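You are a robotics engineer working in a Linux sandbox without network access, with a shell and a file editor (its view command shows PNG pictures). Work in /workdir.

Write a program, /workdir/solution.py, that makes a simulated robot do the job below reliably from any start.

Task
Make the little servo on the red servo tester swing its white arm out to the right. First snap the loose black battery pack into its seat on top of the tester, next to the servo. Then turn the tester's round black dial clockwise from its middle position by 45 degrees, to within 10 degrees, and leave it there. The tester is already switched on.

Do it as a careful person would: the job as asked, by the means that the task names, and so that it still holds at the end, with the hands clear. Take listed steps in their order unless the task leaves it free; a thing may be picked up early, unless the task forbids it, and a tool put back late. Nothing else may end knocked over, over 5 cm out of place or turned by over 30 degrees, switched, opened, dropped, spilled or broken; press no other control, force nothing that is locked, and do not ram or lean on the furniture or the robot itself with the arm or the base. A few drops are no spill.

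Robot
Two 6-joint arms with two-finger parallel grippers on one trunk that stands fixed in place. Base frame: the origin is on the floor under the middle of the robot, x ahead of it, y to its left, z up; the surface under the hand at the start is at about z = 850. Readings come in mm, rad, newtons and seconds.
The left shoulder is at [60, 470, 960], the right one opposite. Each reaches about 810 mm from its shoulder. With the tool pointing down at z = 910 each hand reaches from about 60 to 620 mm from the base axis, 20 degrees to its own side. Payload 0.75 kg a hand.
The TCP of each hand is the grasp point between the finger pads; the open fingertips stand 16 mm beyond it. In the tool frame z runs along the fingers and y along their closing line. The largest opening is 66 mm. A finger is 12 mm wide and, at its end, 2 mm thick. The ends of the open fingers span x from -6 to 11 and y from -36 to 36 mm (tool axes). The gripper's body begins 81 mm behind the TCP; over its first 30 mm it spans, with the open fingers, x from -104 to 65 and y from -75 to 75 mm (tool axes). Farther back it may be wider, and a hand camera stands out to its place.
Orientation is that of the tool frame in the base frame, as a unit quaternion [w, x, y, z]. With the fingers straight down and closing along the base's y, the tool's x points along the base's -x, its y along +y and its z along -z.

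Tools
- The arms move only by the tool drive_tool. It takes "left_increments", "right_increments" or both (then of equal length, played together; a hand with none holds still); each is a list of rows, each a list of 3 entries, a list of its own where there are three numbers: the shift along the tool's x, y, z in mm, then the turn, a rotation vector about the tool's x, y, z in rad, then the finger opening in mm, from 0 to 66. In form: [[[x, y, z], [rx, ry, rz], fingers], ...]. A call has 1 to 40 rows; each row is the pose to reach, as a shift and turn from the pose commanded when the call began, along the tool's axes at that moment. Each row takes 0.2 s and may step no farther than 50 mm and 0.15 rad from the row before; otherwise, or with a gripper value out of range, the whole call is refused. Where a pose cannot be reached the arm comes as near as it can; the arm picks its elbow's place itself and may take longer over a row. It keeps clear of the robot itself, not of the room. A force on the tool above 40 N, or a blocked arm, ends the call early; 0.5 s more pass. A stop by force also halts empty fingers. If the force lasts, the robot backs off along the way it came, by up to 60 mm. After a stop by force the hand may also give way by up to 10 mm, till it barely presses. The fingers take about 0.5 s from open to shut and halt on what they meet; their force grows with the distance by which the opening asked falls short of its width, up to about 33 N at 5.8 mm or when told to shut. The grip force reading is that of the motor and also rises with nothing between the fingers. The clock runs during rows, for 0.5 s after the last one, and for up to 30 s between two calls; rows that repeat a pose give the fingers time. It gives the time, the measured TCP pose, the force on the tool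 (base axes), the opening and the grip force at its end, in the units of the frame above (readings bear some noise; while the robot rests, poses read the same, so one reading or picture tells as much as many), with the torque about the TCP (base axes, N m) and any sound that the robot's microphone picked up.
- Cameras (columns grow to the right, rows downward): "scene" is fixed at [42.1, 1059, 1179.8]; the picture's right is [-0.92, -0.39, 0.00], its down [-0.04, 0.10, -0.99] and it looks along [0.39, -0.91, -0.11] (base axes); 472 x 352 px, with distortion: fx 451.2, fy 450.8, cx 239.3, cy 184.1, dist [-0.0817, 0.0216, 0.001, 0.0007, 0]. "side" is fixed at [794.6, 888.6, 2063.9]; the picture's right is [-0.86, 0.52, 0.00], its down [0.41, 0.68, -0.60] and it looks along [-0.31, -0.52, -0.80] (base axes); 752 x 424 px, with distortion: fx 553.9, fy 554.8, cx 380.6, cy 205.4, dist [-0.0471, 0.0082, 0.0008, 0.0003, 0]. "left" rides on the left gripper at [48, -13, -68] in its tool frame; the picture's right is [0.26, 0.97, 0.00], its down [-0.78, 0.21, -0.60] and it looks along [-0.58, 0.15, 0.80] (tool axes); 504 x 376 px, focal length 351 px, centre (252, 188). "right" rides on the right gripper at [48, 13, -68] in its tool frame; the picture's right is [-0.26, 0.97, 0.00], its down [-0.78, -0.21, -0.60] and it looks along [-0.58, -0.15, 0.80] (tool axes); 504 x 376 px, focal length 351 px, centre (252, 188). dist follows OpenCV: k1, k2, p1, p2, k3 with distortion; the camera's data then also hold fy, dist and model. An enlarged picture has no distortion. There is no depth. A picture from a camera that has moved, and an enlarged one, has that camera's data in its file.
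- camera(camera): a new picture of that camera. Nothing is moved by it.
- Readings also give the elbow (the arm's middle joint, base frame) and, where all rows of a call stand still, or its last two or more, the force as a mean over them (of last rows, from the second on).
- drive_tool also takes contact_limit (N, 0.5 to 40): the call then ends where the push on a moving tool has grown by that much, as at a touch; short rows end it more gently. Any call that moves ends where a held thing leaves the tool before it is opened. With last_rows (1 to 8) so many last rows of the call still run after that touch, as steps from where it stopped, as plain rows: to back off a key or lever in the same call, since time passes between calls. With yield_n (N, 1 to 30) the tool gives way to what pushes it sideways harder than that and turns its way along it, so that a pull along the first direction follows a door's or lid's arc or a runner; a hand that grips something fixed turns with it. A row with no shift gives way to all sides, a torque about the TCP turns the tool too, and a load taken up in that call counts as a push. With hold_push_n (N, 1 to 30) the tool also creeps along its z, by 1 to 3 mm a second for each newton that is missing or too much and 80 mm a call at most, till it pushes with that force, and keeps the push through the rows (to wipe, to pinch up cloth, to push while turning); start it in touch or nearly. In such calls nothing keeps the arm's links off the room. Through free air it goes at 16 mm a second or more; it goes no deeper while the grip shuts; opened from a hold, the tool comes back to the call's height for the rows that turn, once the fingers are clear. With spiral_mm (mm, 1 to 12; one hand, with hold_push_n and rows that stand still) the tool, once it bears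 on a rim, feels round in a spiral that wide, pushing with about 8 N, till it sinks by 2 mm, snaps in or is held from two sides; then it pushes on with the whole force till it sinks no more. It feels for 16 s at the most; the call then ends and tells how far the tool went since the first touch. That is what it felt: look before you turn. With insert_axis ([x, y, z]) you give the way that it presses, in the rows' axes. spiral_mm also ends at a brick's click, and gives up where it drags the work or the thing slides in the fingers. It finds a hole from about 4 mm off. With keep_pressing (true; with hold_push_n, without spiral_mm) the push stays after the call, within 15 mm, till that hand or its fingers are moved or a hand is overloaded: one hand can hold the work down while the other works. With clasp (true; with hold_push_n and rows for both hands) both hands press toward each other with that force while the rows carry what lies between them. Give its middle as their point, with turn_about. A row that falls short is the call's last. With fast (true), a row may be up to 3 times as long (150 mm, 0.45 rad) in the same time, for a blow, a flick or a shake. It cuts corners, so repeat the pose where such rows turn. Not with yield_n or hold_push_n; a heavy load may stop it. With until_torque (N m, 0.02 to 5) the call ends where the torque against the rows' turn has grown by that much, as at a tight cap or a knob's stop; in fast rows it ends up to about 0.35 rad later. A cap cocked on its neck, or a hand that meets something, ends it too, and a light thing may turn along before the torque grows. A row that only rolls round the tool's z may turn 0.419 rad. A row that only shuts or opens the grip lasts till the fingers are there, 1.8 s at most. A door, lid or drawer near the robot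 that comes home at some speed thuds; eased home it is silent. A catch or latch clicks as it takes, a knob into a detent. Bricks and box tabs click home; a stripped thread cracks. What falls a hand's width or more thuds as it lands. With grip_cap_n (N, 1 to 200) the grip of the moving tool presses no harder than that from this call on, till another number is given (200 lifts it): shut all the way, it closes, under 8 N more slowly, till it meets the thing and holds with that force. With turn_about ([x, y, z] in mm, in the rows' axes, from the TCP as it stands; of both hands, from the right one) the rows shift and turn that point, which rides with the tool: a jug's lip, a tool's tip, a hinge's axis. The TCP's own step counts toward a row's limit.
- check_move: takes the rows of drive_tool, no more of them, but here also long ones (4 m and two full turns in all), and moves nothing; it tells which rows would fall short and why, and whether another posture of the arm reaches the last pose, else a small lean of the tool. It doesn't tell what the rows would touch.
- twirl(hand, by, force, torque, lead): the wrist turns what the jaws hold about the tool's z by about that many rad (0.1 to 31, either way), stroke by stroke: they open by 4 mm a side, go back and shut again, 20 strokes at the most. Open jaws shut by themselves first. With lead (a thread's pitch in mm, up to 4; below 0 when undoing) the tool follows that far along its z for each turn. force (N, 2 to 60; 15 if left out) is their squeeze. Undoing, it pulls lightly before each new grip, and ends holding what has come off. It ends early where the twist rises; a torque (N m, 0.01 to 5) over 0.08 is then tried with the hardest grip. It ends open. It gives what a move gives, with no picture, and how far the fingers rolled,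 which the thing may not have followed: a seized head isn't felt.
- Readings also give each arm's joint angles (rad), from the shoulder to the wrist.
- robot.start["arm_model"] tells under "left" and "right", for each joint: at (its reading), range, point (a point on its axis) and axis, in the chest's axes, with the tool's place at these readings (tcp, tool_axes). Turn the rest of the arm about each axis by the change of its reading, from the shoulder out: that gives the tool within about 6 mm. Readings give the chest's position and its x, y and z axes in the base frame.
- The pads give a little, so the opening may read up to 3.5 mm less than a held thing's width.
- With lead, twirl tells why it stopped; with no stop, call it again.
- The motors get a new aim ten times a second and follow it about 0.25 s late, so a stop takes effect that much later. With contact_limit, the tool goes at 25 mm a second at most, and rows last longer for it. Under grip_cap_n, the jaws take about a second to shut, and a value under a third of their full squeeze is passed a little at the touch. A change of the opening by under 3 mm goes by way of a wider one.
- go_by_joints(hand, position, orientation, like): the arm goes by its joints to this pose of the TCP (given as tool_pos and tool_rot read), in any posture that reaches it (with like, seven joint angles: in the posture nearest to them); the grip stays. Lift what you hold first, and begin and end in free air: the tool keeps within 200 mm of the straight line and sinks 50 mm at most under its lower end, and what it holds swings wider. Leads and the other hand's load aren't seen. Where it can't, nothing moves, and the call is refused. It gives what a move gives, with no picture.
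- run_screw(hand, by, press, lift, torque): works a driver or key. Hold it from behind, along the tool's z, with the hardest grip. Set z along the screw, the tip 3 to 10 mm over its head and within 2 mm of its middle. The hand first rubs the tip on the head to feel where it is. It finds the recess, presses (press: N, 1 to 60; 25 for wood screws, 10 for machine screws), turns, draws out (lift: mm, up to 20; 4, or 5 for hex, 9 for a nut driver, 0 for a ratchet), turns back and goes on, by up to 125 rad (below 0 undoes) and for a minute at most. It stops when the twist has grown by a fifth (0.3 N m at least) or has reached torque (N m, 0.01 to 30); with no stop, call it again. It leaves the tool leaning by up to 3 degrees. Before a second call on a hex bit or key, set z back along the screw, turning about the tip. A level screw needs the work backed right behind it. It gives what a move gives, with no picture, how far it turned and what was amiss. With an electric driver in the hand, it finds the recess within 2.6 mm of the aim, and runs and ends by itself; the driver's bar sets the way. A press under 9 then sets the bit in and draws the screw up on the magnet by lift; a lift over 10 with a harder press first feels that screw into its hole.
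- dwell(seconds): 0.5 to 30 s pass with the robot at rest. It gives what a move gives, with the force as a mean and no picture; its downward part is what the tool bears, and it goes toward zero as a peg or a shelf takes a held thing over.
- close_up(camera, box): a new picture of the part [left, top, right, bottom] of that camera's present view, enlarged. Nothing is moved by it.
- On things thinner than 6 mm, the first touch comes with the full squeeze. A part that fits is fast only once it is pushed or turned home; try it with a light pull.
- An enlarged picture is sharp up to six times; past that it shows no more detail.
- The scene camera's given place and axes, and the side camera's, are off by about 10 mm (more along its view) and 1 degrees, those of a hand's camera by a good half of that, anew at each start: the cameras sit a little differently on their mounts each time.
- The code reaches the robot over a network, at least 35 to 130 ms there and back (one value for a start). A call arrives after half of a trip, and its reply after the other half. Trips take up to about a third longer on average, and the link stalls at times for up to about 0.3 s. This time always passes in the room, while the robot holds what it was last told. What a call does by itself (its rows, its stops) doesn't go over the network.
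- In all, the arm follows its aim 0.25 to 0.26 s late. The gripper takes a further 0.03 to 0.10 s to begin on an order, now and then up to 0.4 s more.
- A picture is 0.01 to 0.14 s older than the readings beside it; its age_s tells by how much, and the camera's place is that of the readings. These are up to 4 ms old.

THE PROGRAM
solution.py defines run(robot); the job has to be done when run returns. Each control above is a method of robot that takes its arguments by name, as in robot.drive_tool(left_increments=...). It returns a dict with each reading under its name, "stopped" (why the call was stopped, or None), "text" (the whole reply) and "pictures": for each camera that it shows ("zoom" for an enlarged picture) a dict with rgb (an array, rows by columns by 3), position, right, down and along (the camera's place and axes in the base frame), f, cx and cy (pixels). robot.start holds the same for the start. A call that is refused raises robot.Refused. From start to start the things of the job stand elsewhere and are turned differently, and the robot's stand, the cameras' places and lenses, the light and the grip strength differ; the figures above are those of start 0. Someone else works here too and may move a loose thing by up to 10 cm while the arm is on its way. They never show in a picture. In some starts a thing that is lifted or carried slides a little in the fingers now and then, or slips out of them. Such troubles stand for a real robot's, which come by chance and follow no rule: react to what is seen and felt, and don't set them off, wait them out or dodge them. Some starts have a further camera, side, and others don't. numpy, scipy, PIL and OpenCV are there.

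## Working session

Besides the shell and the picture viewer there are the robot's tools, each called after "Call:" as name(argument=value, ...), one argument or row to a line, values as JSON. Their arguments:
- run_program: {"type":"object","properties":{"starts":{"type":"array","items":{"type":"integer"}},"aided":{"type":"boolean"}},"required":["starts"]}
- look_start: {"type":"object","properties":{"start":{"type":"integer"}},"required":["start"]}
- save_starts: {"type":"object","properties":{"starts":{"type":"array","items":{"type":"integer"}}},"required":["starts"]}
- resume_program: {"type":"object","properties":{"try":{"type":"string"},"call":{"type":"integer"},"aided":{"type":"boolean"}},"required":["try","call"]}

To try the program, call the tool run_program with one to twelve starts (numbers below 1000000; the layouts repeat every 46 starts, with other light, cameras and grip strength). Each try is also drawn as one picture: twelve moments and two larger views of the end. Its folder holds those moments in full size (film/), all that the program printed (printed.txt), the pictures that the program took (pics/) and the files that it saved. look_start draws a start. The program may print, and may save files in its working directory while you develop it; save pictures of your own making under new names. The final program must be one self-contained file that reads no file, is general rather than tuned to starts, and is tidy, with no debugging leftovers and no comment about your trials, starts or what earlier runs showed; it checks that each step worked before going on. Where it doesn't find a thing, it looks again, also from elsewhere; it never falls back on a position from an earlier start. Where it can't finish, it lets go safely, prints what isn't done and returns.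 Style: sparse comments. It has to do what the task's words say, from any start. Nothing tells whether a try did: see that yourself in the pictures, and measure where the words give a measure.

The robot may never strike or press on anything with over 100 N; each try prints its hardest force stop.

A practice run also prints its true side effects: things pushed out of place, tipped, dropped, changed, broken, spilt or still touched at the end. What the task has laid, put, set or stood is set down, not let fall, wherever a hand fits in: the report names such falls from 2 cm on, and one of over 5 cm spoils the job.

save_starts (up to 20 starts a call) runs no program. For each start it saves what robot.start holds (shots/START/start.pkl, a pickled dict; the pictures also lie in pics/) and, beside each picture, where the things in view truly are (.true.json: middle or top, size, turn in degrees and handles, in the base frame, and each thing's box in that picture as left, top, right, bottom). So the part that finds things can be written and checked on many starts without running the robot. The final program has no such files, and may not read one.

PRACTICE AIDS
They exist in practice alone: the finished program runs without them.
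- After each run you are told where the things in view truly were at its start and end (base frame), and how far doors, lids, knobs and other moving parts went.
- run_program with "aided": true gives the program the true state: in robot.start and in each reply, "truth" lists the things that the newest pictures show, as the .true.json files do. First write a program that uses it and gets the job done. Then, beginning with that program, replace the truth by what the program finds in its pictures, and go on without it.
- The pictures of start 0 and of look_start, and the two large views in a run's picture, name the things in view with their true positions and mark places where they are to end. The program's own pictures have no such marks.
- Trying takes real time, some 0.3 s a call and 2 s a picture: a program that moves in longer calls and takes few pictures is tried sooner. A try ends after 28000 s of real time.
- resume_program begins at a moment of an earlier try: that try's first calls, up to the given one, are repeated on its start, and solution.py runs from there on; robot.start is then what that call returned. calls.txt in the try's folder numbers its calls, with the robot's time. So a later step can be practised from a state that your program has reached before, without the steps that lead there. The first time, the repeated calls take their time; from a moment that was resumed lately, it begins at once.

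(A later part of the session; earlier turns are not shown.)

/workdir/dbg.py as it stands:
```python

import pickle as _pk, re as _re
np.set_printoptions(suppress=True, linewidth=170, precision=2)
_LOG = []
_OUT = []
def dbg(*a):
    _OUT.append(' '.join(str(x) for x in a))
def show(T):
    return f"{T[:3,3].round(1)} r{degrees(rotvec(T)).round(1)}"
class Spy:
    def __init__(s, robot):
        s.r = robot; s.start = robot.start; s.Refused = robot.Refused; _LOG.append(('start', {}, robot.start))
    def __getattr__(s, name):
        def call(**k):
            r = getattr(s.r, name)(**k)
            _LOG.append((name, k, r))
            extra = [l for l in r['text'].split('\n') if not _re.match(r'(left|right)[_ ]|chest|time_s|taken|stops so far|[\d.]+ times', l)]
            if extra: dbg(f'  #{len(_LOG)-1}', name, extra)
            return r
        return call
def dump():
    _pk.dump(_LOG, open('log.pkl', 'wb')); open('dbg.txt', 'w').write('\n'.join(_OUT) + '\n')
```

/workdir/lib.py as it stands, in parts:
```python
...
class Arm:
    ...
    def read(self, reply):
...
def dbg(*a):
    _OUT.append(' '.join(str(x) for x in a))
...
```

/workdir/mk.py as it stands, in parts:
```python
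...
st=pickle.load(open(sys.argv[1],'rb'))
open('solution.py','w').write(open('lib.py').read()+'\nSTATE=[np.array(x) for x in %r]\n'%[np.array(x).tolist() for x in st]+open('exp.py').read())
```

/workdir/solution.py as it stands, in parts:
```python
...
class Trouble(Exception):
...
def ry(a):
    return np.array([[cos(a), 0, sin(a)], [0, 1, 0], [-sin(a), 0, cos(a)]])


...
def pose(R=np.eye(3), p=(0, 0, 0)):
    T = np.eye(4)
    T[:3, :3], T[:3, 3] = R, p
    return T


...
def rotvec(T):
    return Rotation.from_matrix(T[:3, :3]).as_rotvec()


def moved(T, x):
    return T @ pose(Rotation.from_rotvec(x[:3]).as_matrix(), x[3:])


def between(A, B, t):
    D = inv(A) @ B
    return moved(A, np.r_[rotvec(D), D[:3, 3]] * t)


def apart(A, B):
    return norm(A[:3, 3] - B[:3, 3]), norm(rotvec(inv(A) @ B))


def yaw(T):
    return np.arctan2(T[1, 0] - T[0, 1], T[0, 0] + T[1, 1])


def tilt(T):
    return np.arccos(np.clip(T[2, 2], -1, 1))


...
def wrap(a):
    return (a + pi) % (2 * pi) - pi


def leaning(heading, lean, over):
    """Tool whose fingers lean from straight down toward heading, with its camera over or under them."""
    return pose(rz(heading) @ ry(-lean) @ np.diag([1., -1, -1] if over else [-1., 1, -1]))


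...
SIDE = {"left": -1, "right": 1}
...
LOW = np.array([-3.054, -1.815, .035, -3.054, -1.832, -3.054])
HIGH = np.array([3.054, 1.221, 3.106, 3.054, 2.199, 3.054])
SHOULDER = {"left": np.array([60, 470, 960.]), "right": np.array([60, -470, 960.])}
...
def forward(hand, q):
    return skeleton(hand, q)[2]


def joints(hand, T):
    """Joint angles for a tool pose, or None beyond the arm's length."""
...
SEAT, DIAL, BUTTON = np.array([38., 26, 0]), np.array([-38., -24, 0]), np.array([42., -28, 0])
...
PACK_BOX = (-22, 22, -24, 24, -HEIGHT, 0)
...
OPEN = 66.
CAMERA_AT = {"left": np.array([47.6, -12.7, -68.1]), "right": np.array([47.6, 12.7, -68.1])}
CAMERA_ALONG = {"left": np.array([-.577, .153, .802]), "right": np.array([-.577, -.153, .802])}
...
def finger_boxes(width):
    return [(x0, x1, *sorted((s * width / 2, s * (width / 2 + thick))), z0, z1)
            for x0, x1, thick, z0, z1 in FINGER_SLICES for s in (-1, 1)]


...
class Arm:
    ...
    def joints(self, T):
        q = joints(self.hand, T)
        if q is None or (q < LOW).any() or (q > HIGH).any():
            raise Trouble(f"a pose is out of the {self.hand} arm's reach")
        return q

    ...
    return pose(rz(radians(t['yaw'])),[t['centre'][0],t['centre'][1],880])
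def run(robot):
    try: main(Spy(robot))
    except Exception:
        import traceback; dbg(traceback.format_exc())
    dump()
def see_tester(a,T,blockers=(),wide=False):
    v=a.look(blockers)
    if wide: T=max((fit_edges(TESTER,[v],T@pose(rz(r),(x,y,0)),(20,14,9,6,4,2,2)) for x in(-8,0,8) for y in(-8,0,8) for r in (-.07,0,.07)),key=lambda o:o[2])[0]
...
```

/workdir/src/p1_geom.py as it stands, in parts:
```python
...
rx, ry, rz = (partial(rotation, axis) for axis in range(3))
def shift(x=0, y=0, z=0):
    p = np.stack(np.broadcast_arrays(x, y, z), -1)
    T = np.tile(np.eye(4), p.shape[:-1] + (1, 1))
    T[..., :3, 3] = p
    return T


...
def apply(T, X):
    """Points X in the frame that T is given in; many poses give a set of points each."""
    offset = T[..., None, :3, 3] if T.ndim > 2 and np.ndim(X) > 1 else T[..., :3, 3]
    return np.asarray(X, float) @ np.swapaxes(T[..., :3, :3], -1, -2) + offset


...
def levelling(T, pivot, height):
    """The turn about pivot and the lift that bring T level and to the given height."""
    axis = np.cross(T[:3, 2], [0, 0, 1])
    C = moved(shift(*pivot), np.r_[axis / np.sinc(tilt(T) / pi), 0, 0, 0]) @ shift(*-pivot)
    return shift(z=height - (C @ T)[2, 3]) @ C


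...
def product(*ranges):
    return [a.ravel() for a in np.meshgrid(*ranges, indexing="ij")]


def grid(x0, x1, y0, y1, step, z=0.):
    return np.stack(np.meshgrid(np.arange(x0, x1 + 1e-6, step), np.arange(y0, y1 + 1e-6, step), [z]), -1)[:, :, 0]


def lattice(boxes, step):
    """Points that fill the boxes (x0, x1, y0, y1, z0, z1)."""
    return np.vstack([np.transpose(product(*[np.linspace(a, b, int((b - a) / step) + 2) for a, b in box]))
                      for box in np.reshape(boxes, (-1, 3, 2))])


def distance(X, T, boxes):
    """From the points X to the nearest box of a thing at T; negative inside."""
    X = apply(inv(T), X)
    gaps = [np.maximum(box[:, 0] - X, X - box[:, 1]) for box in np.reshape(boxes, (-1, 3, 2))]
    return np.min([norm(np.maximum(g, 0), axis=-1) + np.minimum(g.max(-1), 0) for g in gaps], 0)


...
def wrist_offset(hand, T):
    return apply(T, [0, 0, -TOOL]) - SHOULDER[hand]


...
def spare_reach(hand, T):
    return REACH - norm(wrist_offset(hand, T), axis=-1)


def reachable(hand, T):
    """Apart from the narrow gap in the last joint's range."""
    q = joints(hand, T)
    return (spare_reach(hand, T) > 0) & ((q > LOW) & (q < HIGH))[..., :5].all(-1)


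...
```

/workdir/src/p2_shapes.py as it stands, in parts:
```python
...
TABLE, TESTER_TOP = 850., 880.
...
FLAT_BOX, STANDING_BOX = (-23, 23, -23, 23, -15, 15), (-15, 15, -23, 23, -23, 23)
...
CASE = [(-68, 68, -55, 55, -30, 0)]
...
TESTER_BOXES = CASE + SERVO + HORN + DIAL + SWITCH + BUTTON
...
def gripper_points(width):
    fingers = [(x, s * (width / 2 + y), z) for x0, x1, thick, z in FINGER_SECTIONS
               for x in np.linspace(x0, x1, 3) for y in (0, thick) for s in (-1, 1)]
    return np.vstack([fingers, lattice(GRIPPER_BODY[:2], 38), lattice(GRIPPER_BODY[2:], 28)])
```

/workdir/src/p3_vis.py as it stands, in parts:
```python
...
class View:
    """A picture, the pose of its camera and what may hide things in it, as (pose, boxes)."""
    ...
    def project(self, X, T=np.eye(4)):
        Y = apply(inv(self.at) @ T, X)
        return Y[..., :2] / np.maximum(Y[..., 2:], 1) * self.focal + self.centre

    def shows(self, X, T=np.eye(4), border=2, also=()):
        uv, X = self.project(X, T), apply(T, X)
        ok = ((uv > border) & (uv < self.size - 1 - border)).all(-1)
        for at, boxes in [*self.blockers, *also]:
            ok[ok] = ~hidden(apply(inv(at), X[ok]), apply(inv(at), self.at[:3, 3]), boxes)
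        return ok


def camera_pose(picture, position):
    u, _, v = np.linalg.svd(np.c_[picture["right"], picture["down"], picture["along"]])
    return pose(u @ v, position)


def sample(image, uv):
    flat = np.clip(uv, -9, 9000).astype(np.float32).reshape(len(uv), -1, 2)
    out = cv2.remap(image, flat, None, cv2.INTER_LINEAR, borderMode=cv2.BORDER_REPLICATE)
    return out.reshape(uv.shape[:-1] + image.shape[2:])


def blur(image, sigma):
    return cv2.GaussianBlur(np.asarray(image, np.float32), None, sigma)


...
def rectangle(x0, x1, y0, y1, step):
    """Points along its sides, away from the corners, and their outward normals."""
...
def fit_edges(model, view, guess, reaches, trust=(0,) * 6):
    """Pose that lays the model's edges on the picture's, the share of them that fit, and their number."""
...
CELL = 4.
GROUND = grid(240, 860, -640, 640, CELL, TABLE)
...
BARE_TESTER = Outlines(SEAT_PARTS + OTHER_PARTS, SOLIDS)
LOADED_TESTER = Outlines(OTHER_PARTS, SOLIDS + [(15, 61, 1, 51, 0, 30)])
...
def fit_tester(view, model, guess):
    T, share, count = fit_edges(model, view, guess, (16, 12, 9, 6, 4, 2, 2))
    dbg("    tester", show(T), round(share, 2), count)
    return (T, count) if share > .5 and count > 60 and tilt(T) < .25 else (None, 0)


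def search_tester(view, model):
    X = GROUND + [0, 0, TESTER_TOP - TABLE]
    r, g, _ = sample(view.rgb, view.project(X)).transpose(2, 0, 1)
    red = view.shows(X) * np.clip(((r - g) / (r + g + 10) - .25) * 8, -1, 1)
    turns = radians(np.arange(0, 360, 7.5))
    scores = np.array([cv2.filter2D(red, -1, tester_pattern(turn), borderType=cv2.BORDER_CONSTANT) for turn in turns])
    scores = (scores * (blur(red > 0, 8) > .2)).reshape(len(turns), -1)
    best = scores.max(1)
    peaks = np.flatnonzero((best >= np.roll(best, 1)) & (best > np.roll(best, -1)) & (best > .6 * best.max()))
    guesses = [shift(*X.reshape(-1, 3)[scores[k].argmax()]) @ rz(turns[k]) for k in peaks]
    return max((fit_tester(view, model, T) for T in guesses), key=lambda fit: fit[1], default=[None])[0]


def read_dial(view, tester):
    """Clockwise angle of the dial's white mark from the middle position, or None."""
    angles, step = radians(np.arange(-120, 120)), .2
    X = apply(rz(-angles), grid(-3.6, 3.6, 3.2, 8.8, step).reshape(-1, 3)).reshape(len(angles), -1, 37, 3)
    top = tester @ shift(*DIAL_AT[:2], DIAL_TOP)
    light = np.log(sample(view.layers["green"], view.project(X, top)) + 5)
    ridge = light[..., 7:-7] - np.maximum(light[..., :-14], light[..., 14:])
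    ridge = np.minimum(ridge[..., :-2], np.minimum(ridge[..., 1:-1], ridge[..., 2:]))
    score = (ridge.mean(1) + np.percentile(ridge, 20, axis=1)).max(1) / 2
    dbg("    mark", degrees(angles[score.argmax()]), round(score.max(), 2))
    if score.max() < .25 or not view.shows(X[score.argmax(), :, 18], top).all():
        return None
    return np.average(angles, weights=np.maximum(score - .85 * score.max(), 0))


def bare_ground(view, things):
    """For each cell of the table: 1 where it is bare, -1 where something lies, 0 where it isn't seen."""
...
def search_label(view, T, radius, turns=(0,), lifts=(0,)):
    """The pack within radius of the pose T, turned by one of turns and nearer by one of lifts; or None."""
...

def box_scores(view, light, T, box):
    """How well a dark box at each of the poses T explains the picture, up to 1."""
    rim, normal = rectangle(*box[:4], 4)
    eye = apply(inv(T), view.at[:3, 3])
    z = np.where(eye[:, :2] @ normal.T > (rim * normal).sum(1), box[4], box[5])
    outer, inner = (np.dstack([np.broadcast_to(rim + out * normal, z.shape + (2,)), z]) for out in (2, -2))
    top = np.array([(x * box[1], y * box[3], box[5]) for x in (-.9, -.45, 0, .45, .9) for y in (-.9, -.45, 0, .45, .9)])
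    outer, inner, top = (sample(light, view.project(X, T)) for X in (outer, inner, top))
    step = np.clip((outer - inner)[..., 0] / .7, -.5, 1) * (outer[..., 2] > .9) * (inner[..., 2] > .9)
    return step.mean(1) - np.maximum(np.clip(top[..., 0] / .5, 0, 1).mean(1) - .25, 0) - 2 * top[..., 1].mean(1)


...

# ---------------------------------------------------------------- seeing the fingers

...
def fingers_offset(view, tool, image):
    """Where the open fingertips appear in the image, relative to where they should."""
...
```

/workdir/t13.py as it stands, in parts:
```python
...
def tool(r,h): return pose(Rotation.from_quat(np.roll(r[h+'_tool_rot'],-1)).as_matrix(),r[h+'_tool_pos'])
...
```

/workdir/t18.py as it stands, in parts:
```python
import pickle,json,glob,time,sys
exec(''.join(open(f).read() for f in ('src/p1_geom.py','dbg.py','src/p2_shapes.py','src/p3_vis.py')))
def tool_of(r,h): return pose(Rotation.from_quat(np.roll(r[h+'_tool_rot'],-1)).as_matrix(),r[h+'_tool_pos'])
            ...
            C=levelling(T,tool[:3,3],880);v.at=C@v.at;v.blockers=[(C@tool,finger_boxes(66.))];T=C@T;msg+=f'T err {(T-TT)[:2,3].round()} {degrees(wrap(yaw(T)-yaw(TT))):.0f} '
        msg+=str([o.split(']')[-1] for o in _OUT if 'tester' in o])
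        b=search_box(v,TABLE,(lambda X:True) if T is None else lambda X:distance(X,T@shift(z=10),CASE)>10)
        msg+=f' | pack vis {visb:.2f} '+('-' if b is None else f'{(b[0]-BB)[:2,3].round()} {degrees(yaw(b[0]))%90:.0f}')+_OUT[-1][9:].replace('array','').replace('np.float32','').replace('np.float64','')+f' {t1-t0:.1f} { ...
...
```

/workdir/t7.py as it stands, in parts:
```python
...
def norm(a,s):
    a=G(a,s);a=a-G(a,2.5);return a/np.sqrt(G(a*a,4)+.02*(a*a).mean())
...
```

View /workdir/v/a.png

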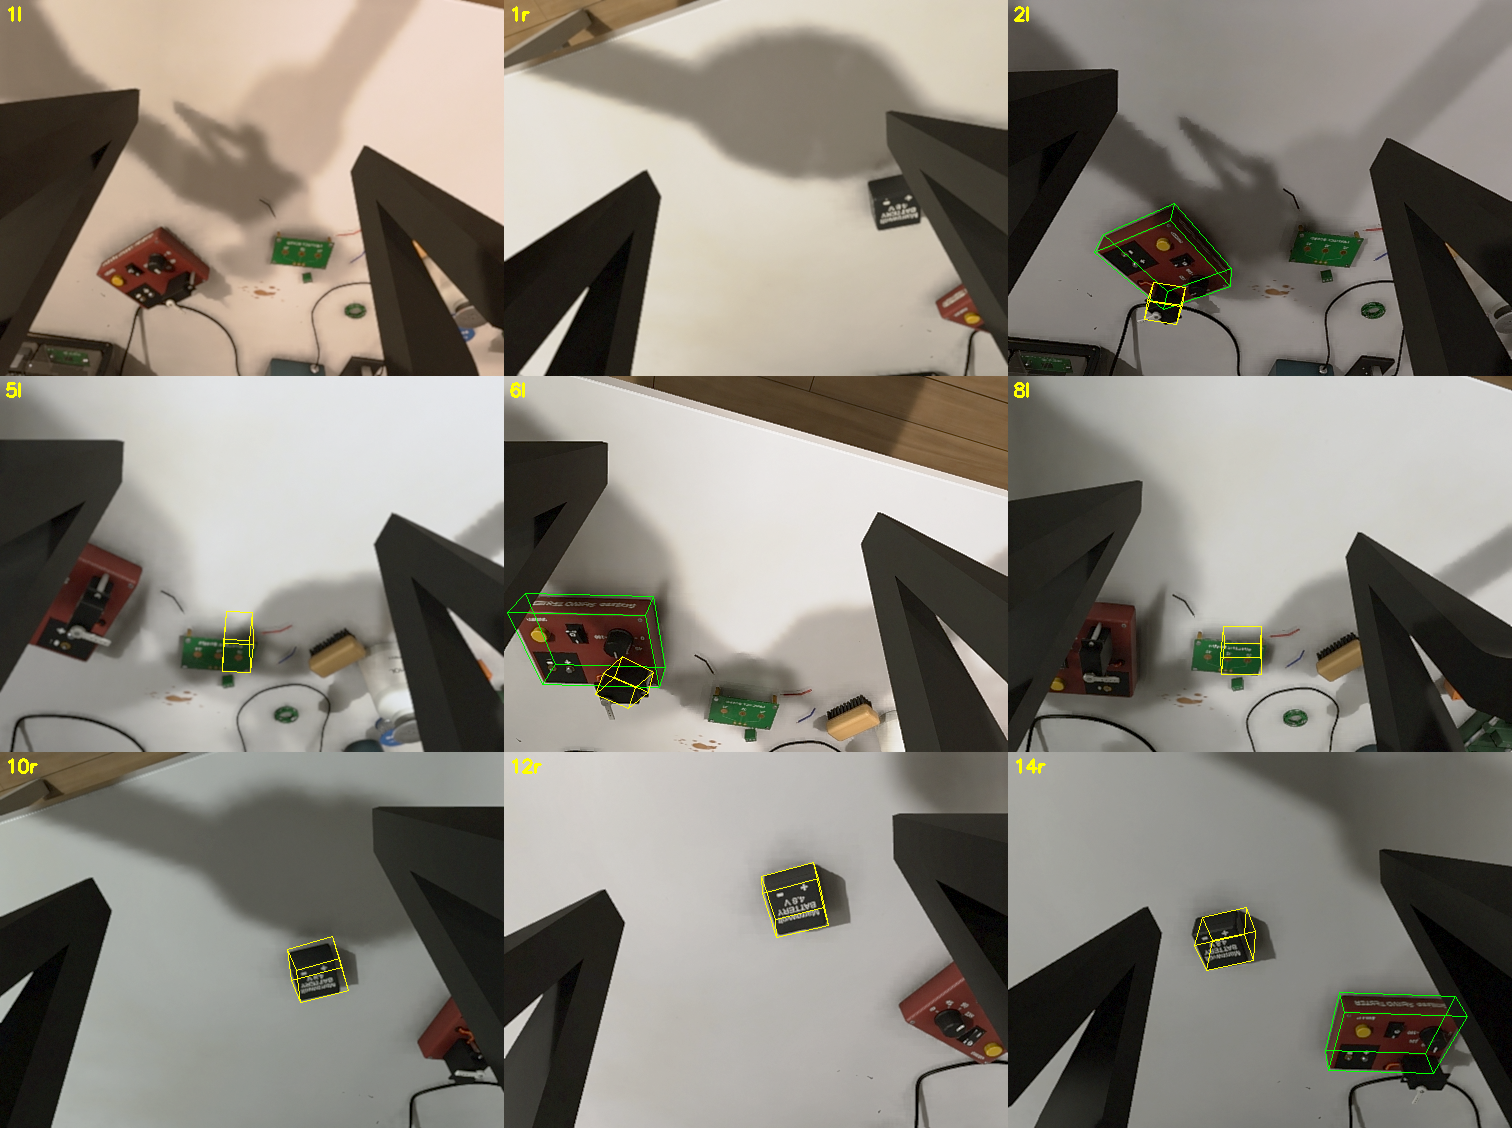

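```bash
cd /workdir && python3 - <<'E'
s=open('src/p3_vis.py').read()
a=s.index('def box_scores');b=s.index('# ---------------------------------------------------------------- seeing the fingers')
s=s[:a]+'''def box_scores(view, layers, T, box):
    """How well a black box at each of the poses T explains the picture, up to 1."""
    rim, normal = rectangle(*box[:4], 4)
    eye = apply(inv(T), view.at[:3, 3])
    z = np.where(eye[:, :2] @ normal.T > (rim * normal).sum(1), box[4], box[5])
    gap = max(2, 3 * norm(eye[0]) / view.focal)
    outer, inner = (np.dstack([np.broadcast_to(rim + out * normal, z.shape + (2,)), z]) for out in (gap, -gap))
    top = grid(-.8, .8, -.8, .8, .4, 1).reshape(-1, 3) * box[1::2]
    outer, inner, top = (sample(layers, view.project(X, T)) for X in (outer, inner, top))
    step = np.clip((outer - inner)[..., 0] / .7, -.5, 1) * (outer[..., 2] > .9) * (inner[..., 2] > .9)
    bright = np.clip(np.hstack([top, inner])[..., 0] / .4, 0, 1).mean(1)
    return step.mean(1) - np.maximum(bright - .1, 0) - 2 * top[..., 1].mean(1)


def search_box(view, level, things, allowed=lambda X: True):
    """Pose and box of a black thing of the pack's size that rests at that level, or None."""
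    X = GROUND + [0, 0, level - TABLE + 25]
    uv, seen = view.project(X), view.shows(X, also=things)
    if not seen.any():
        return None
    light = np.log(blur(view.rgb, .7) + 6)
    light -= np.percentile(sample(light, uv)[seen], 85, axis=0)
    rows, columns = np.mgrid[:view.size[1]:4, :view.size[0]:4]
    rays = np.dstack([(np.dstack([columns, rows]) - view.centre) / view.focal, np.ones(rows.shape)])
    clear = cv2.resize(np.float32(view.shows(300 * rays, view.at)), view.size)
    colour = np.clip(4 * np.ptp(blur(light, 1), axis=2) - 1.4, 0, 1)
    layers = np.float32(np.dstack([light.max(2) + 1.1, colour, clear]))
    dark = seen & (sample(layers, uv)[..., 0] < 0)
    blobs = (blur(dark, 3) - .7 * blur(dark, 9)) * allowed(X)
    peaks = (blobs == cv2.dilate(blobs, np.ones((7, 7)))) & (blobs > .1)
    found = []
    for at, box in itertools.product(X[peaks][np.argsort(-blobs[peaks])[:6]], (FLAT_BOX, STANDING_BOX)):
        T = shift(at[0], at[1], level + box[5])
        for steps, turns in ((np.arange(-15, 16, 3), range(0, 180, 10)), (np.arange(-2, 2.1, .8), range(-6, 7, 2))):
            x, y, turn = product(steps, steps, radians(turns))
            tries = shift(x, y) @ T @ rz(turn)
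            scores = box_scores(view, layers, tries, box) * allowed(tries[:, :3, 3])
            T = tries[scores.argmax()]
        found.append((scores.max(), T, box))
    dbg("    boxes", *[f"{s:.2f} {T[:2, 3].round()} {b[1]};" for s, T, b in sorted(found, key=lambda f: -f[0])[:3]])
    score, T, box = max(found, key=lambda box: box[0], default=(0, None, None))
    return (T, box) if score > .55 else None


'''+s[b:]
s=s.replace("share > .5 and count > 60","share > .42 and count > 60")
s=s.replace("""    peaks = np.flatnonzero((best >= np.roll(best, 1)) & (best > np.roll(best, -1)) & (best > .6 * best.max()))
    guesses = [shift(*X.reshape(-1, 3)[scores[k].argmax()]) @ rz(turns[k]) for k in peaks]
""","""    peaks = [k for k in np.argsort(-best) if best[k] >= max(best[k - 1], best[k + 1 - len(best)], 1)]
    guesses = [shift(*X.reshape(-1, 3)[scores[k].argmax()]) @ rz(turns[k]) for k in peaks[:5]]
""")
open('src/p3_vis.py','w').write(s)
t=open('t18.py').read().replace("search_box(v,TABLE,(lambda X:True) if T is None else lambda X:distance(X,T@shift(z=10),CASE)>10)","search_box(v,TABLE,[] if T is None else [(T,TESTER_BOXES)])")
t=t.replace("msg+=str([o.split(']')[-1] for o in _OUT if 'tester' in o])","msg+=str(max([o.split(']')[-1] for o in _OUT if 'tester' in o],default=''))")
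open('t18.py','w').write(t)
E
python3 t18.py 0 12 > /tmp/o1 & python3 t18.py 18 28 > /tmp/o2; wait; cat /tmp/o1 /tmp/o2 | cut -c1-150
```

```text
0 l vis 0.00  | pack vis 0.00 - 0.46 [720. 584.] 23; 0.33 [765. 652.] 23; 0.27 [596. 625.] 15; 0.7 0.4
0 r vis 0.03  0.17 22 | pack vis 1.00 [  4. -23.] 2 0.94 [ 454. -223.] 15; 0.89 [ 463. -225.] 23; 0.08 [ 817. -156.] 15; 1.5 0.6
1 l vis 0.91 T err [10. 36.] 5  0.49 166 | pack vis 0.00 - 0.35 [820. 209.] 15; 0.31 [877. 599.] 15; 0.19 [854. 614.] 23; 1.3 0.8
1 r vis 0.08  | pack vis 0.96 - 0.46 [476.  65.] 23; 0.44 [795.  94.] 15; 0.36 [822.  91.] 23; 0.5 0.5
2 l vis 1.00 T err [-1.  6.] 1  0.73 256 | pack vis 0.00 - 0.42 [840. 513.] 23; 0.37 [841. 521.] 15; 0.33 [864.  45.] 23; 1.2 0.8
2 r vis 0.00  | pack vis 0.73 - 0.51 [447.  11.] 15; 0.48 [455.  11.] 23; 0.4 0.3
3 l vis 0.41  0.14 43 | pack vis 0.00 - 0.21 [519. -86.] 15; 0.20 [592. 245.] 23; -0.01 [583. 233.] 15; 1.0 0.6
3 r vis 0.38  0.14 43 | pack vis 1.00 [0. 3.] 8 0.97 [ 450. -247.] 15; 0.93 [ 458. -249.] 23; 0.54 [ 523. -122.] 15; 1.1 0.6
4 l vis 0.00  0.15 33 | pack vis 0.00 [290. 745.] 2 0.68 [740. 645.] 15; 0.56 [753. 653.] 23; 0.50 [632. 632.] 15; 1.0 0.6
4 r vis 0.15  0.26 33 | pack vis 1.00 [0. 3.] 84 0.92 [450. -97.] 15; 0.59 [769.  49.] 15; 0.54 [435. -95.] 23; 1.0 0.5
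5 l vis 0.55  0.12 28 | pack vis 0.00 - 0.43 [702. 363.] 23; 0.42 [565. -33.] 23; 0.31 [692. 356.] 15; 1.0 0.7
5 r vis 0.08  | pack vis 1.00 [13.  5.] 4 0.94 [ 463. -195.] 15; 0.94 [ 472. -197.] 23; -0.09 [813. -74.] 15; 0.4 0.4
6 l vis 0.79 T err [8. 3.] -0  0.7 213 | pack vis 0.00 - 0.18 [457. -10.] 23; 0.17 [578. 128.] 15; 0.10 [583. 128.] 23; 1.0 0.7
6 r vis 0.00  | pack vis 1.00 [-14.  25.] 84 0.86 [ 486. -125.] 23; 0.85 [ 479. -123.] 15; 0.32 [ 843. -473.] 23; 0.4 0.4
7 l vis 0.00  | pack vis 0.00 - 0.46 [754. 618.] 23; 0.45 [542. 640.] 15; 0.35 [561. 628.] 23; 0.3 0.3
7 r vis 0.01  | pack vis 1.00 [-0. -4.] 10 0.96 [ 450. -154.] 15; 0.64 [ 433. -155.] 23; 0.02 [809. -61.] 15; 0.4 0.5
8 l vis 0.51  0.11 25 | pack vis 0.00 [252. 187.] 10 0.79 [702. -63.] 15; 0.50 [685. -60.] 23; 0.45 [726. -53.] 23; 1.0 0.6
8 r vis 0.00  | pack vis 1.00 [5. 5.] 88 0.96 [ 455. -245.] 23; 0.96 [ 453. -252.] 15; 0.4 0.3
9 l vis 1.00 T err [-1. 16.] 4  0.72 243 | pack vis 0.00 - 0.45 [790. 450.] 15; 0.25 [772. 433.] 23; 0.21 [563. 193.] 15; 1.0 0.6
9 r vis 0.10  0.13 32 | pack vis 1.00 [-14.   8.] 0 0.95 [436. -92.] 15; 0.65 [421. -90.] 23; 0.17 [797.  -9.] 15; 0.9 0.5
10 l vis 0.78 T err [ 7. 15.] 2  0.91 315 | pack vis 0.00 - 0.40 [575. 149.] 15; 0.10 [560. 295.] 23; 0.08 [755. 152.] 23; 1.0 0.7
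10 r vis 0.04  0.16 28 | pack vis 1.00 [-35.  -5.] 88 0.62 [465. -55.] 23; 0.54 [479. -57.] 15; 0.29 [659.  67.] 15; 0.8 0.6
11 l vis 0.71 T err [ 4. -9.] -0  0.71 130 | pack vis 0.22 - 0.39 [656. 239.] 15; 0.28 [830. 585.] 15; 0.21 [537. 210.] 23; 1.0 0.8
11 r vis 0.00  | pack vis 0.00 - 0.35 [823. 103.] 23; 0.20 [833. 105.] 15; 0.4 0.3
18 l vis 0.53 T err [7. 7.] 1  0.76 129 | pack vis 0.00 - 0.35 [565.  21.] 15; 0.10 [609.  88.] 23; 0.09 [587.  24.] 23; 1.3 1.1
18 r vis 0.00  | pack vis 0.82 [-2. -0.] 6 0.78 [ 498. -200.] 15; 0.40 [ 482. -197.] 23; 0.14 [ 371. -133.] 23; 0.4 0.4
19 l vis 0.21  | pack vis 0.00 - 0.23 [592. -24.] 15; 0.16 [682. 227.] 23; 0.15 [607. -27.] 23; 0.5 0.9
19 r vis 0.10  0.1 25 | pack vis 1.00 [ 10. -21.] 86 0.93 [ 460. -221.] 15; 0.92 [ 465. -219.] 23; 0.34 [ 600. -133.] 23; 1.1 0.7
20 l vis 0.31  | pack vis 0.00 - 0.46 [707. 232.] 15; 0.36 [642. 317.] 23; 0.34 [702. 247.] 23; 0.4 0.7
20 r vis 0.70  0.17 57 | pack vis 1.00 [-5. -5.] 18 0.72 [ 445. -155.] 15; 0.71 [ 657. -100.] 15; 0.68 [ 431. -157.] 23; 1.1 0.7
21 l vis 0.47 T err [ 9. 18.] 0  0.64 160 | pack vis 0.00 - 0.30 [551. 241.] 23; 0.29 [605. 112.] 23; 0.28 [574. 185.] 15; 1.1 0.7
21 r vis 0.03  | pack vis 1.00 [-12.   5.] 0 0.92 [ 438. -195.] 15; 0.81 [ 445. -197.] 23; 0.26 [ 841. -142.] 15; 0.3 0.5
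22 l vis 0.96 T err [ 6. 13.] 2  0.77 286 | pack vis 0.00 - 0.48 [512. 302.] 15; 0.36 [498. 240.] 15; 0.34 [527. 306.] 23; 1.1 0.7
22 r vis 0.00  | pack vis 1.00 [-13.  -8.] 4 0.93 [ 437. -108.] 15; 0.66 [ 422. -108.] 23; 0.11 [797. -24.] 15; 0.4 0.6
23 l vis 1.00 T err [3. 4.] 2  0.79 286 | pack vis 0.35 - 0.30 [456.  22.] 15; 0.24 [457.  27.] 23; 0.08 [528. 279.] 23; 1.1 0.6
23 r vis 0.49  0.13 33 | pack vis 0.88 [10.  4.] 10 0.81 [460.   4.] 15; 0.72 [676.  48.] 23; 0.55 [680.  36.] 15; 0.9 0.4
24 l vis 0.31  0.15 49 | pack vis 0.00 - 0.37 [497.  12.] 15; 0.18 [522. 187.] 15; 0.16 [537. 196.] 23; 1.0 0.6
24 r vis 0.01  | pack vis 1.00 [ 8. 12.] 88 0.93 [ 458. -188.] 15; 0.71 [ 468. -171.] 23; 0.07 [849. -93.] 15; 0.4 0.4
25 l vis 0.53  0.15 36 | pack vis 0.00 [119. 150.] 44 0.65 [569. -50.] 15; 0.50 [582. -54.] 23; 0.29 [544. -18.] 15; 1.0 0.7
25 r vis 0.36 T err [  8. -10.] -1  0.83 216 | pack vis 1.00 [-4. -5.] 2 0.96 [ 446. -205.] 15; 0.89 [ 456. -207.] 23; 0.00 [441. -74.] 23; 1.0 0.5
26 l vis 0.83 T err [-4. -4.] 2  0.89 261 | pack vis 0.00 - 0.25 [630. 303.] 23; 0.22 [552. 231.] 15; 0.12 [572. 129.] 23; 1.0 0.6
26 r vis 0.00  | pack vis 1.00 [-10. -19.] 4 0.99 [ 440. -169.] 15; 0.57 [ 422. -169.] 23; 0.48 [ 877. -127.] 15; 0.4 0.6
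27 l vis 0.00  | pack vis 0.00 [ 93. 774.] 74 0.61 [543. 574.] 23; 0.56 [725. 547.] 23; 0.53 [695. 623.] 23; 0.3 0.6
27 r vis 0.01  | pack vis 0.16 [420.  56.] 18 0.75 [ 870. -144.] 15; 0.75 [ 875. -603.] 23; 0.68 [ 877. -609.] 15; 0.4 0.7
```

```bash
cd /workdir && cat > src/p4_plan.py <<'E'

# ---------------------------------------------------------------- planning

PADS = shift(-3, 0, -8)
LOOK_FROM = 50.
PACK_OPENING, DIAL_OPENING = 60., 38.
HEADINGS, LEANS = product(np.arange(4) * pi / 2, radians(np.arange(-18, 43, 6)))
GRASPS = leaning(HEADINGS, LEANS) @ PADS
TIPPED = leaning(HEADINGS, LEANS - pi / 2) @ PADS
DIAL_STEP = radians(5)
DIAL_GRIPS = shift(*DIAL_AT[:2], 18.5) @ leaning(*product(np.arange(72) * DIAL_STEP, radians(range(-18, 49, 6)))) @ PADS
GRIP_SIDE, GRIP_ASKEW, GRIP_LEAN = product([0, -1, 1], radians(np.arange(-30, 31, 7.5)), radians(np.arange(12, 55, 6)))
SERVO_GRIPS, SERVO_HOLDS = (shift(np.where(GRIP_SIDE, -38, -48), 26, 29)
                            @ leaning(GRIP_SIDE * pi / 2 + askew, GRIP_LEAN) @ PADS for askew in (GRIP_ASKEW, 0))
SERVO_OPENINGS = np.where(GRIP_SIDE, OPEN, 50.)
VIEW_TOOLS = leaning(*product(radians(np.arange(0, 360, 15)), radians(np.arange(-12, 73, 6))))
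SPOTS = grid(340, 540, -400, 320, 40, TABLE).reshape(-1, 3)


def lean_of(T):
    return np.arcsin(np.clip(T[..., 2, 0], -1, 1))


def backed(T, far):
    """The tool drawn back along its fingers, but more upward where these lean far."""
    lean = lean_of(T)
    steeper = ry(lean - np.clip(lean, -radians(20), radians(20)))
    return T @ steeper @ shift(z=-far) @ inv(steeper)


def pulled_in(hand, T):
    """The pose, moved toward the shoulder as far as is needed to reach it."""
    offset = wrist_offset(hand, T)
    return shift(*offset * min((REACH - 1) / norm(offset) - 1, 0)) @ T


def clearance(T, things, points):
    """Of points on the tool from the table and the (pose, boxes) things, less an allowance for unknown tilt."""
    X = apply(T, points)
    gap = np.min([X[..., 2] - TABLE] + [distance(X, at, boxes) for at, boxes in things], 0)
    return (gap - .05 * np.maximum(norm(points, axis=1) - 30, 0)).min(-1)


def room_cost(T, things, width):
    room = np.minimum(*(clearance(U, things, gripper_points(width)) for U in (T, backed(T, 20))))
    return np.where(room > 2, np.maximum(4.5 - room, 0) / 2, inf)


def arm_cost(hand, T, margin):
    """How awkward it is to come up to each of the tool poses; infinite where it can't be done."""
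    cost = np.full(T.shape[:-2], inf)
    near = spare_reach(hand, T) > margin
    T = T[near]
    steps = np.stack([T, shift(z=15) @ T, backed(T, LOOK_FROM)])
    q, spare = joints(hand, steps), spare_reach(hand, steps).min(0)
    roll, bend = abs(q[0, :, 5]), q[..., 4].min(0)
    ok = reachable(hand, steps).all(0) & (spare > margin) & (bend > .3 + .005 * margin) & (roll < 3.2 - .01 * margin)
    cost[near] = np.where(ok, np.maximum(30 - spare, 0) / 12 + 3 * np.maximum(roll - 2.7, 0)
                          + 3 * np.maximum(.7 - bend, 0) + 1.5 * abs(lean_of(T) - radians(22)), inf)
    return cost


def both_hands(cost, *arguments):
    return np.stack([cost(hand, *arguments) for hand in SIDE])


def cheapest(costs):
    """Hand and further indices of the least of costs[hand, ...], or None."""
    h, *rest = np.unravel_index(costs.argmin(), costs.shape)
    return (list(SIDE)[h], *rest) if costs.min() < inf else None


LEVEL = shift(z=TESTER_TOP)
SEAT_ROOM = room_cost(LEVEL @ SEATED @ GRASPS, [(LEVEL, TESTER_BOXES)], PACK_OPENING)
DIAL_ROOM = room_cost(LEVEL @ DIAL_GRIPS, [(LEVEL, CASE + SERVO + SWUNG_HORN + SWITCH + BUTTON),
                                           (LEVEL @ SEATED, [PACK_BOX])], DIAL_OPENING)


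def seat_costs(hand, tester, margin):
    return SEAT_ROOM + arm_cost(hand, tester @ SEATED @ GRASPS, margin)


def stroke_costs(hand, tester, angle, margin):
    """For each number of steps toward turning the dial by angle, and each of DIAL_GRIPS to begin with."""
    T = tester @ DIAL_GRIPS
    roll = joints(hand, T)[:, 5].reshape(72, -1)
    worst = cost = np.where(abs(roll) < HIGH[5], (DIAL_ROOM + arm_cost(hand, T, margin)).reshape(72, -1), inf)
    steps, costs = int(np.ceil(abs(angle) / DIAL_STEP - .01)), []
    for k in range(1, steps + 1):
        roll_then, cost_then = (np.roll(a, -k * int(np.sign(angle)), 0) for a in (roll, cost))
        worst = np.where(abs(roll_then - roll) < pi, np.maximum(worst, cost_then), inf)
        costs.append(worst.ravel() + (k < steps) * (2 + .6 * (steps - k)))
    return np.array(costs)


def within_reach(tester, seated, margin):
    """Whether what is left to do can be done with the tester there."""
    return ((seated or both_hands(seat_costs, tester, margin).min() < 4)
            and both_hands(stroke_costs, tester, radians(15), margin)[:, -1].min() < 4)


def displacement(move):
    """Above 1 where the tester would count as out of place."""
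    return np.maximum(norm(move[..., :2, 3], axis=-1) / 38, abs(np.arctan2(move[..., 1, 0], move[..., 0, 0])) / radians(21))


def nearer_places(home, seated, margin):
    """Places for the tester within easy reach, the least changed first."""
    x, y, turn = product(np.arange(-130, 31, 10), np.arange(-100, 101, 10), radians(np.arange(-48, 49, 6)))
    places = shift(x, y) @ home @ rz(turn)
    places = places[np.argsort(displacement(inv(home) @ places) + np.hypot(x, y) / 400 + abs(turn) / 4)]
    usable = SEATED @ GRASPS[(SEAT_ROOM < inf) & (LEANS > .4)]
    for some in np.array_split(places, 30):
        near = seated | (both_hands(arm_cost, some[:, None] @ usable, margin).min((0, 2)) < 3)
        near &= np.min([norm(apply(some, DIAL_AT) - at, axis=1) for at in SHOULDER.values()], 0) < 730
        yield from (place for place in some[near] if within_reach(place, seated, margin))


def slide_costs(hand, tester, move, margin):
    """For each of SERVO_GRIPS, of sliding the tester by move."""
    start, end = tester @ SERVO_GRIPS, tester @ move @ SERVO_HOLDS
    first, last = joints(hand, start)[:, 5], joints(hand, end)[:, 5]
    beyond = np.maximum(abs(first + wrap(last - first)) - HIGH[5], 0)
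    cost = arm_cost(hand, start, margin) + arm_cost(hand, end, 0) / 2 + 5 * abs(GRIP_ASKEW) + 10 * beyond
    return np.where(beyond < .2, cost, inf)


def free_to_slide(tester, goal, obstacles):
    least = np.minimum(distance(obstacles, tester, CASE) - 3, 10)
    return all((distance(obstacles, T, CASE) > least).all() for T in between(tester, goal, np.linspace(.2, 1, 5)))


def plan_set_down(spots, height, near, picks, holds, wishes, things, margin):
    """Hand, index of the hold and a place for the pack from which it can be picked again as wished."""
    k, turn = product(np.arange(len(spots)), radians(np.arange(0, 360, 15)))
    places = shift(spots[k, 0], spots[k, 1], TABLE + height) @ rz(turn)

    def costs_at(at, offered, grasps, exact):
        out = np.full((2, len(at), len(grasps)), inf)
        for h, hand in enumerate(SIDE):
            ks = np.flatnonzero(offered[h] < inf)
            T = at[:, None] @ grasps[ks]
            cost = arm_cost(hand, T, margin) + offered[h, ks]
            if exact:
                cost[cost < inf] += room_cost(T[cost < inf], things, PACK_OPENING)
            out[h][:, ks] = cost
        return out

    def totals(at, exact):
        onward = 0 if wishes is None else costs_at(at, wishes, GRASPS, exact).min((0, 2))
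        return costs_at(at, picks, holds, exact) + (onward + norm(at[:, :2, 3] - near[:2, 3], axis=1) / 200)[:, None]

    rough = totals(places, False).min((0, 2))
    order = np.argsort(rough)[:np.sum(rough < inf)]
    for first in range(0, len(order), 12):
        at = places[order[first:first + 12]]
        if best := cheapest(totals(at, True)):
            return best[0], best[2], at[best[1]]
    return None


def view_poses(hand, target, far):
    return shift(*target) @ VIEW_TOOLS @ shift(*-(CAMERA_AT[hand] + far * CAMERA_ALONG[hand]))


def view_costs(hand, target, direction, far):
    """Of each of view_poses, for looking along direction."""
    T = view_poses(hand, target, far)
    q = joints(hand, T)
    askew = np.arccos(np.clip(T[:, :3, :3] @ CAMERA_ALONG[hand] @ direction, -1, 1))
    ok = reachable(hand, T) & (spare_reach(hand, T) > 10) & (abs(q[:, 5]) < 2.95) & (q[:, 4] > .35)
    ok &= (askew < radians(45)) & (T[:, 2, 3] > TESTER_TOP + 75) & (T[:, 0, 3] > 250)
    return np.where(ok, 6 * askew, inf)
E
cat > src/p5_arm.py <<'E'

# ---------------------------------------------------------------- the arms

PARKED = {hand: shift(300, -450 * side, 1150) @ leaning(pi, 0) for hand, side in SIDE.items()}
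STIFFNESS = np.array([130, 170, 150, 37, 37, 9]) * 1000.
USUAL_LAG = np.array([[.003, .043, .015, .005, .004, .007], [-.003, .006, -.001, -.006, -.003, -.007]])
LEVERS = np.array([600, 600, 450, 300, 300, 250])


class Arm:
    """One arm. Friction leaves each joint short of its aim by a lag that depends on the way it last moved."""

    def __init__(self, robot, hand):
        self.robot, self.hand = robot, hand
        self.lag = USUAL_LAG.copy()
        self.camera_at, self.finger_images = CAMERA_AT[hand], []
        self.opening, self.held, self.snapped = OPEN, None, False
        self.read(robot.start)
        self.aim = self.command(self.q, 0)
        self.view_of(robot.start, [])

    def read(self, reply):
        h = self.hand
        self.tool = pose(Rotation.from_quat(np.roll(reply[h + "_tool_rot"], -1)).as_matrix(), reply[h + "_tool_pos"])
        self.q, self.width, self.squeeze = joints(h, self.tool), reply[h + "_width"], reply[h + "_grasp_force"]
        self.snapped |= "snap" in str(reply.get("heard"))
        if reply.get("stopped"):
            self.aim = self.command(self.q, 0)
        if self.held is not None and (self.squeeze < 8 or self.width < 24):
            self.held = None
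            raise Trouble("the pack slipped out of the fingers")
        if reply.get("stopped"):
            raise Trouble(reply["stopped"])

    def command(self, q, way):
        lag = np.where(way > 0, self.lag[1], np.where(way < 0, self.lag[0], self.lag.mean(0)))
        return forward(self.hand, np.clip(q - lag, LOW, HIGH + .012))

    def angles(self, poses, roll):
        """Joint angles along the poses, the last joint going on from roll as far as it can."""
        q = joints(self.hand, np.array(poses))
        q[:, 5] = np.unwrap(np.r_[roll, q[:, 5]])[1:]
        if not reachable(self.hand, np.array(poses)).all():
            raise Trouble(f"a pose is out of the {self.hand} arm's reach")
        return np.clip(q, LOW, HIGH)

    def drive(self, aims, **options):
        path = [self.aim]
        for aim in aims:
            far, turn = apart(path[-1], aim)
            n = int(max(far / 48, turn / .14)) + 1
            path += list(between(path[-1], aim, np.arange(1, n + 1) / n))
        for k in range(1, len(path), 40):
            rows = [[D[:3, 3].tolist(), rotvec(D).tolist(), self.opening] for D in inv(self.aim) @ path[k:k + 40]]
            reply = self.robot.drive_tool(**{self.hand + "_increments": rows}, **options)
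            self.aim = path[k:k + 40][-1]
            self.read(reply)

    def play(self, qs, free=True):
        """Moves through the joint angles; in free air the lags are learnt from where it ends."""
        qs = np.vstack([self.q, qs])
        self.drive(self.command(qs[1:], np.diff(qs, axis=0)))
        if free:
            dbg("      miss", (self.tool - forward(self.hand, qs[-1]))[:3, 3].round(1), (1000 * (self.q - qs[-1])).round())
            if apart(self.tool, forward(self.hand, qs[-1]))[0] > 25:
                raise Trouble(f"the {self.hand} arm fell short")
            late, last = qs[-1] - qs[-5:][0], qs[-1] - qs[-2]
            for j in np.flatnonzero((abs(late) > .006) & (late * last > 0)):
                self.lag[int(late[j] > 0), j] += .5 * (self.q[j] - qs[-1, j])
            self.lag = np.clip(self.lag, USUAL_LAG - .02, USUAL_LAG + .02)

    def line(self, goal, free=True):
        far, turn = apart(self.tool, goal)
        n = int(max(far, 150 * turn) / 7) + 3
        shares = np.r_[.04, 1 - (1 - np.arange(1, n + 1) / n) ** 1.6]
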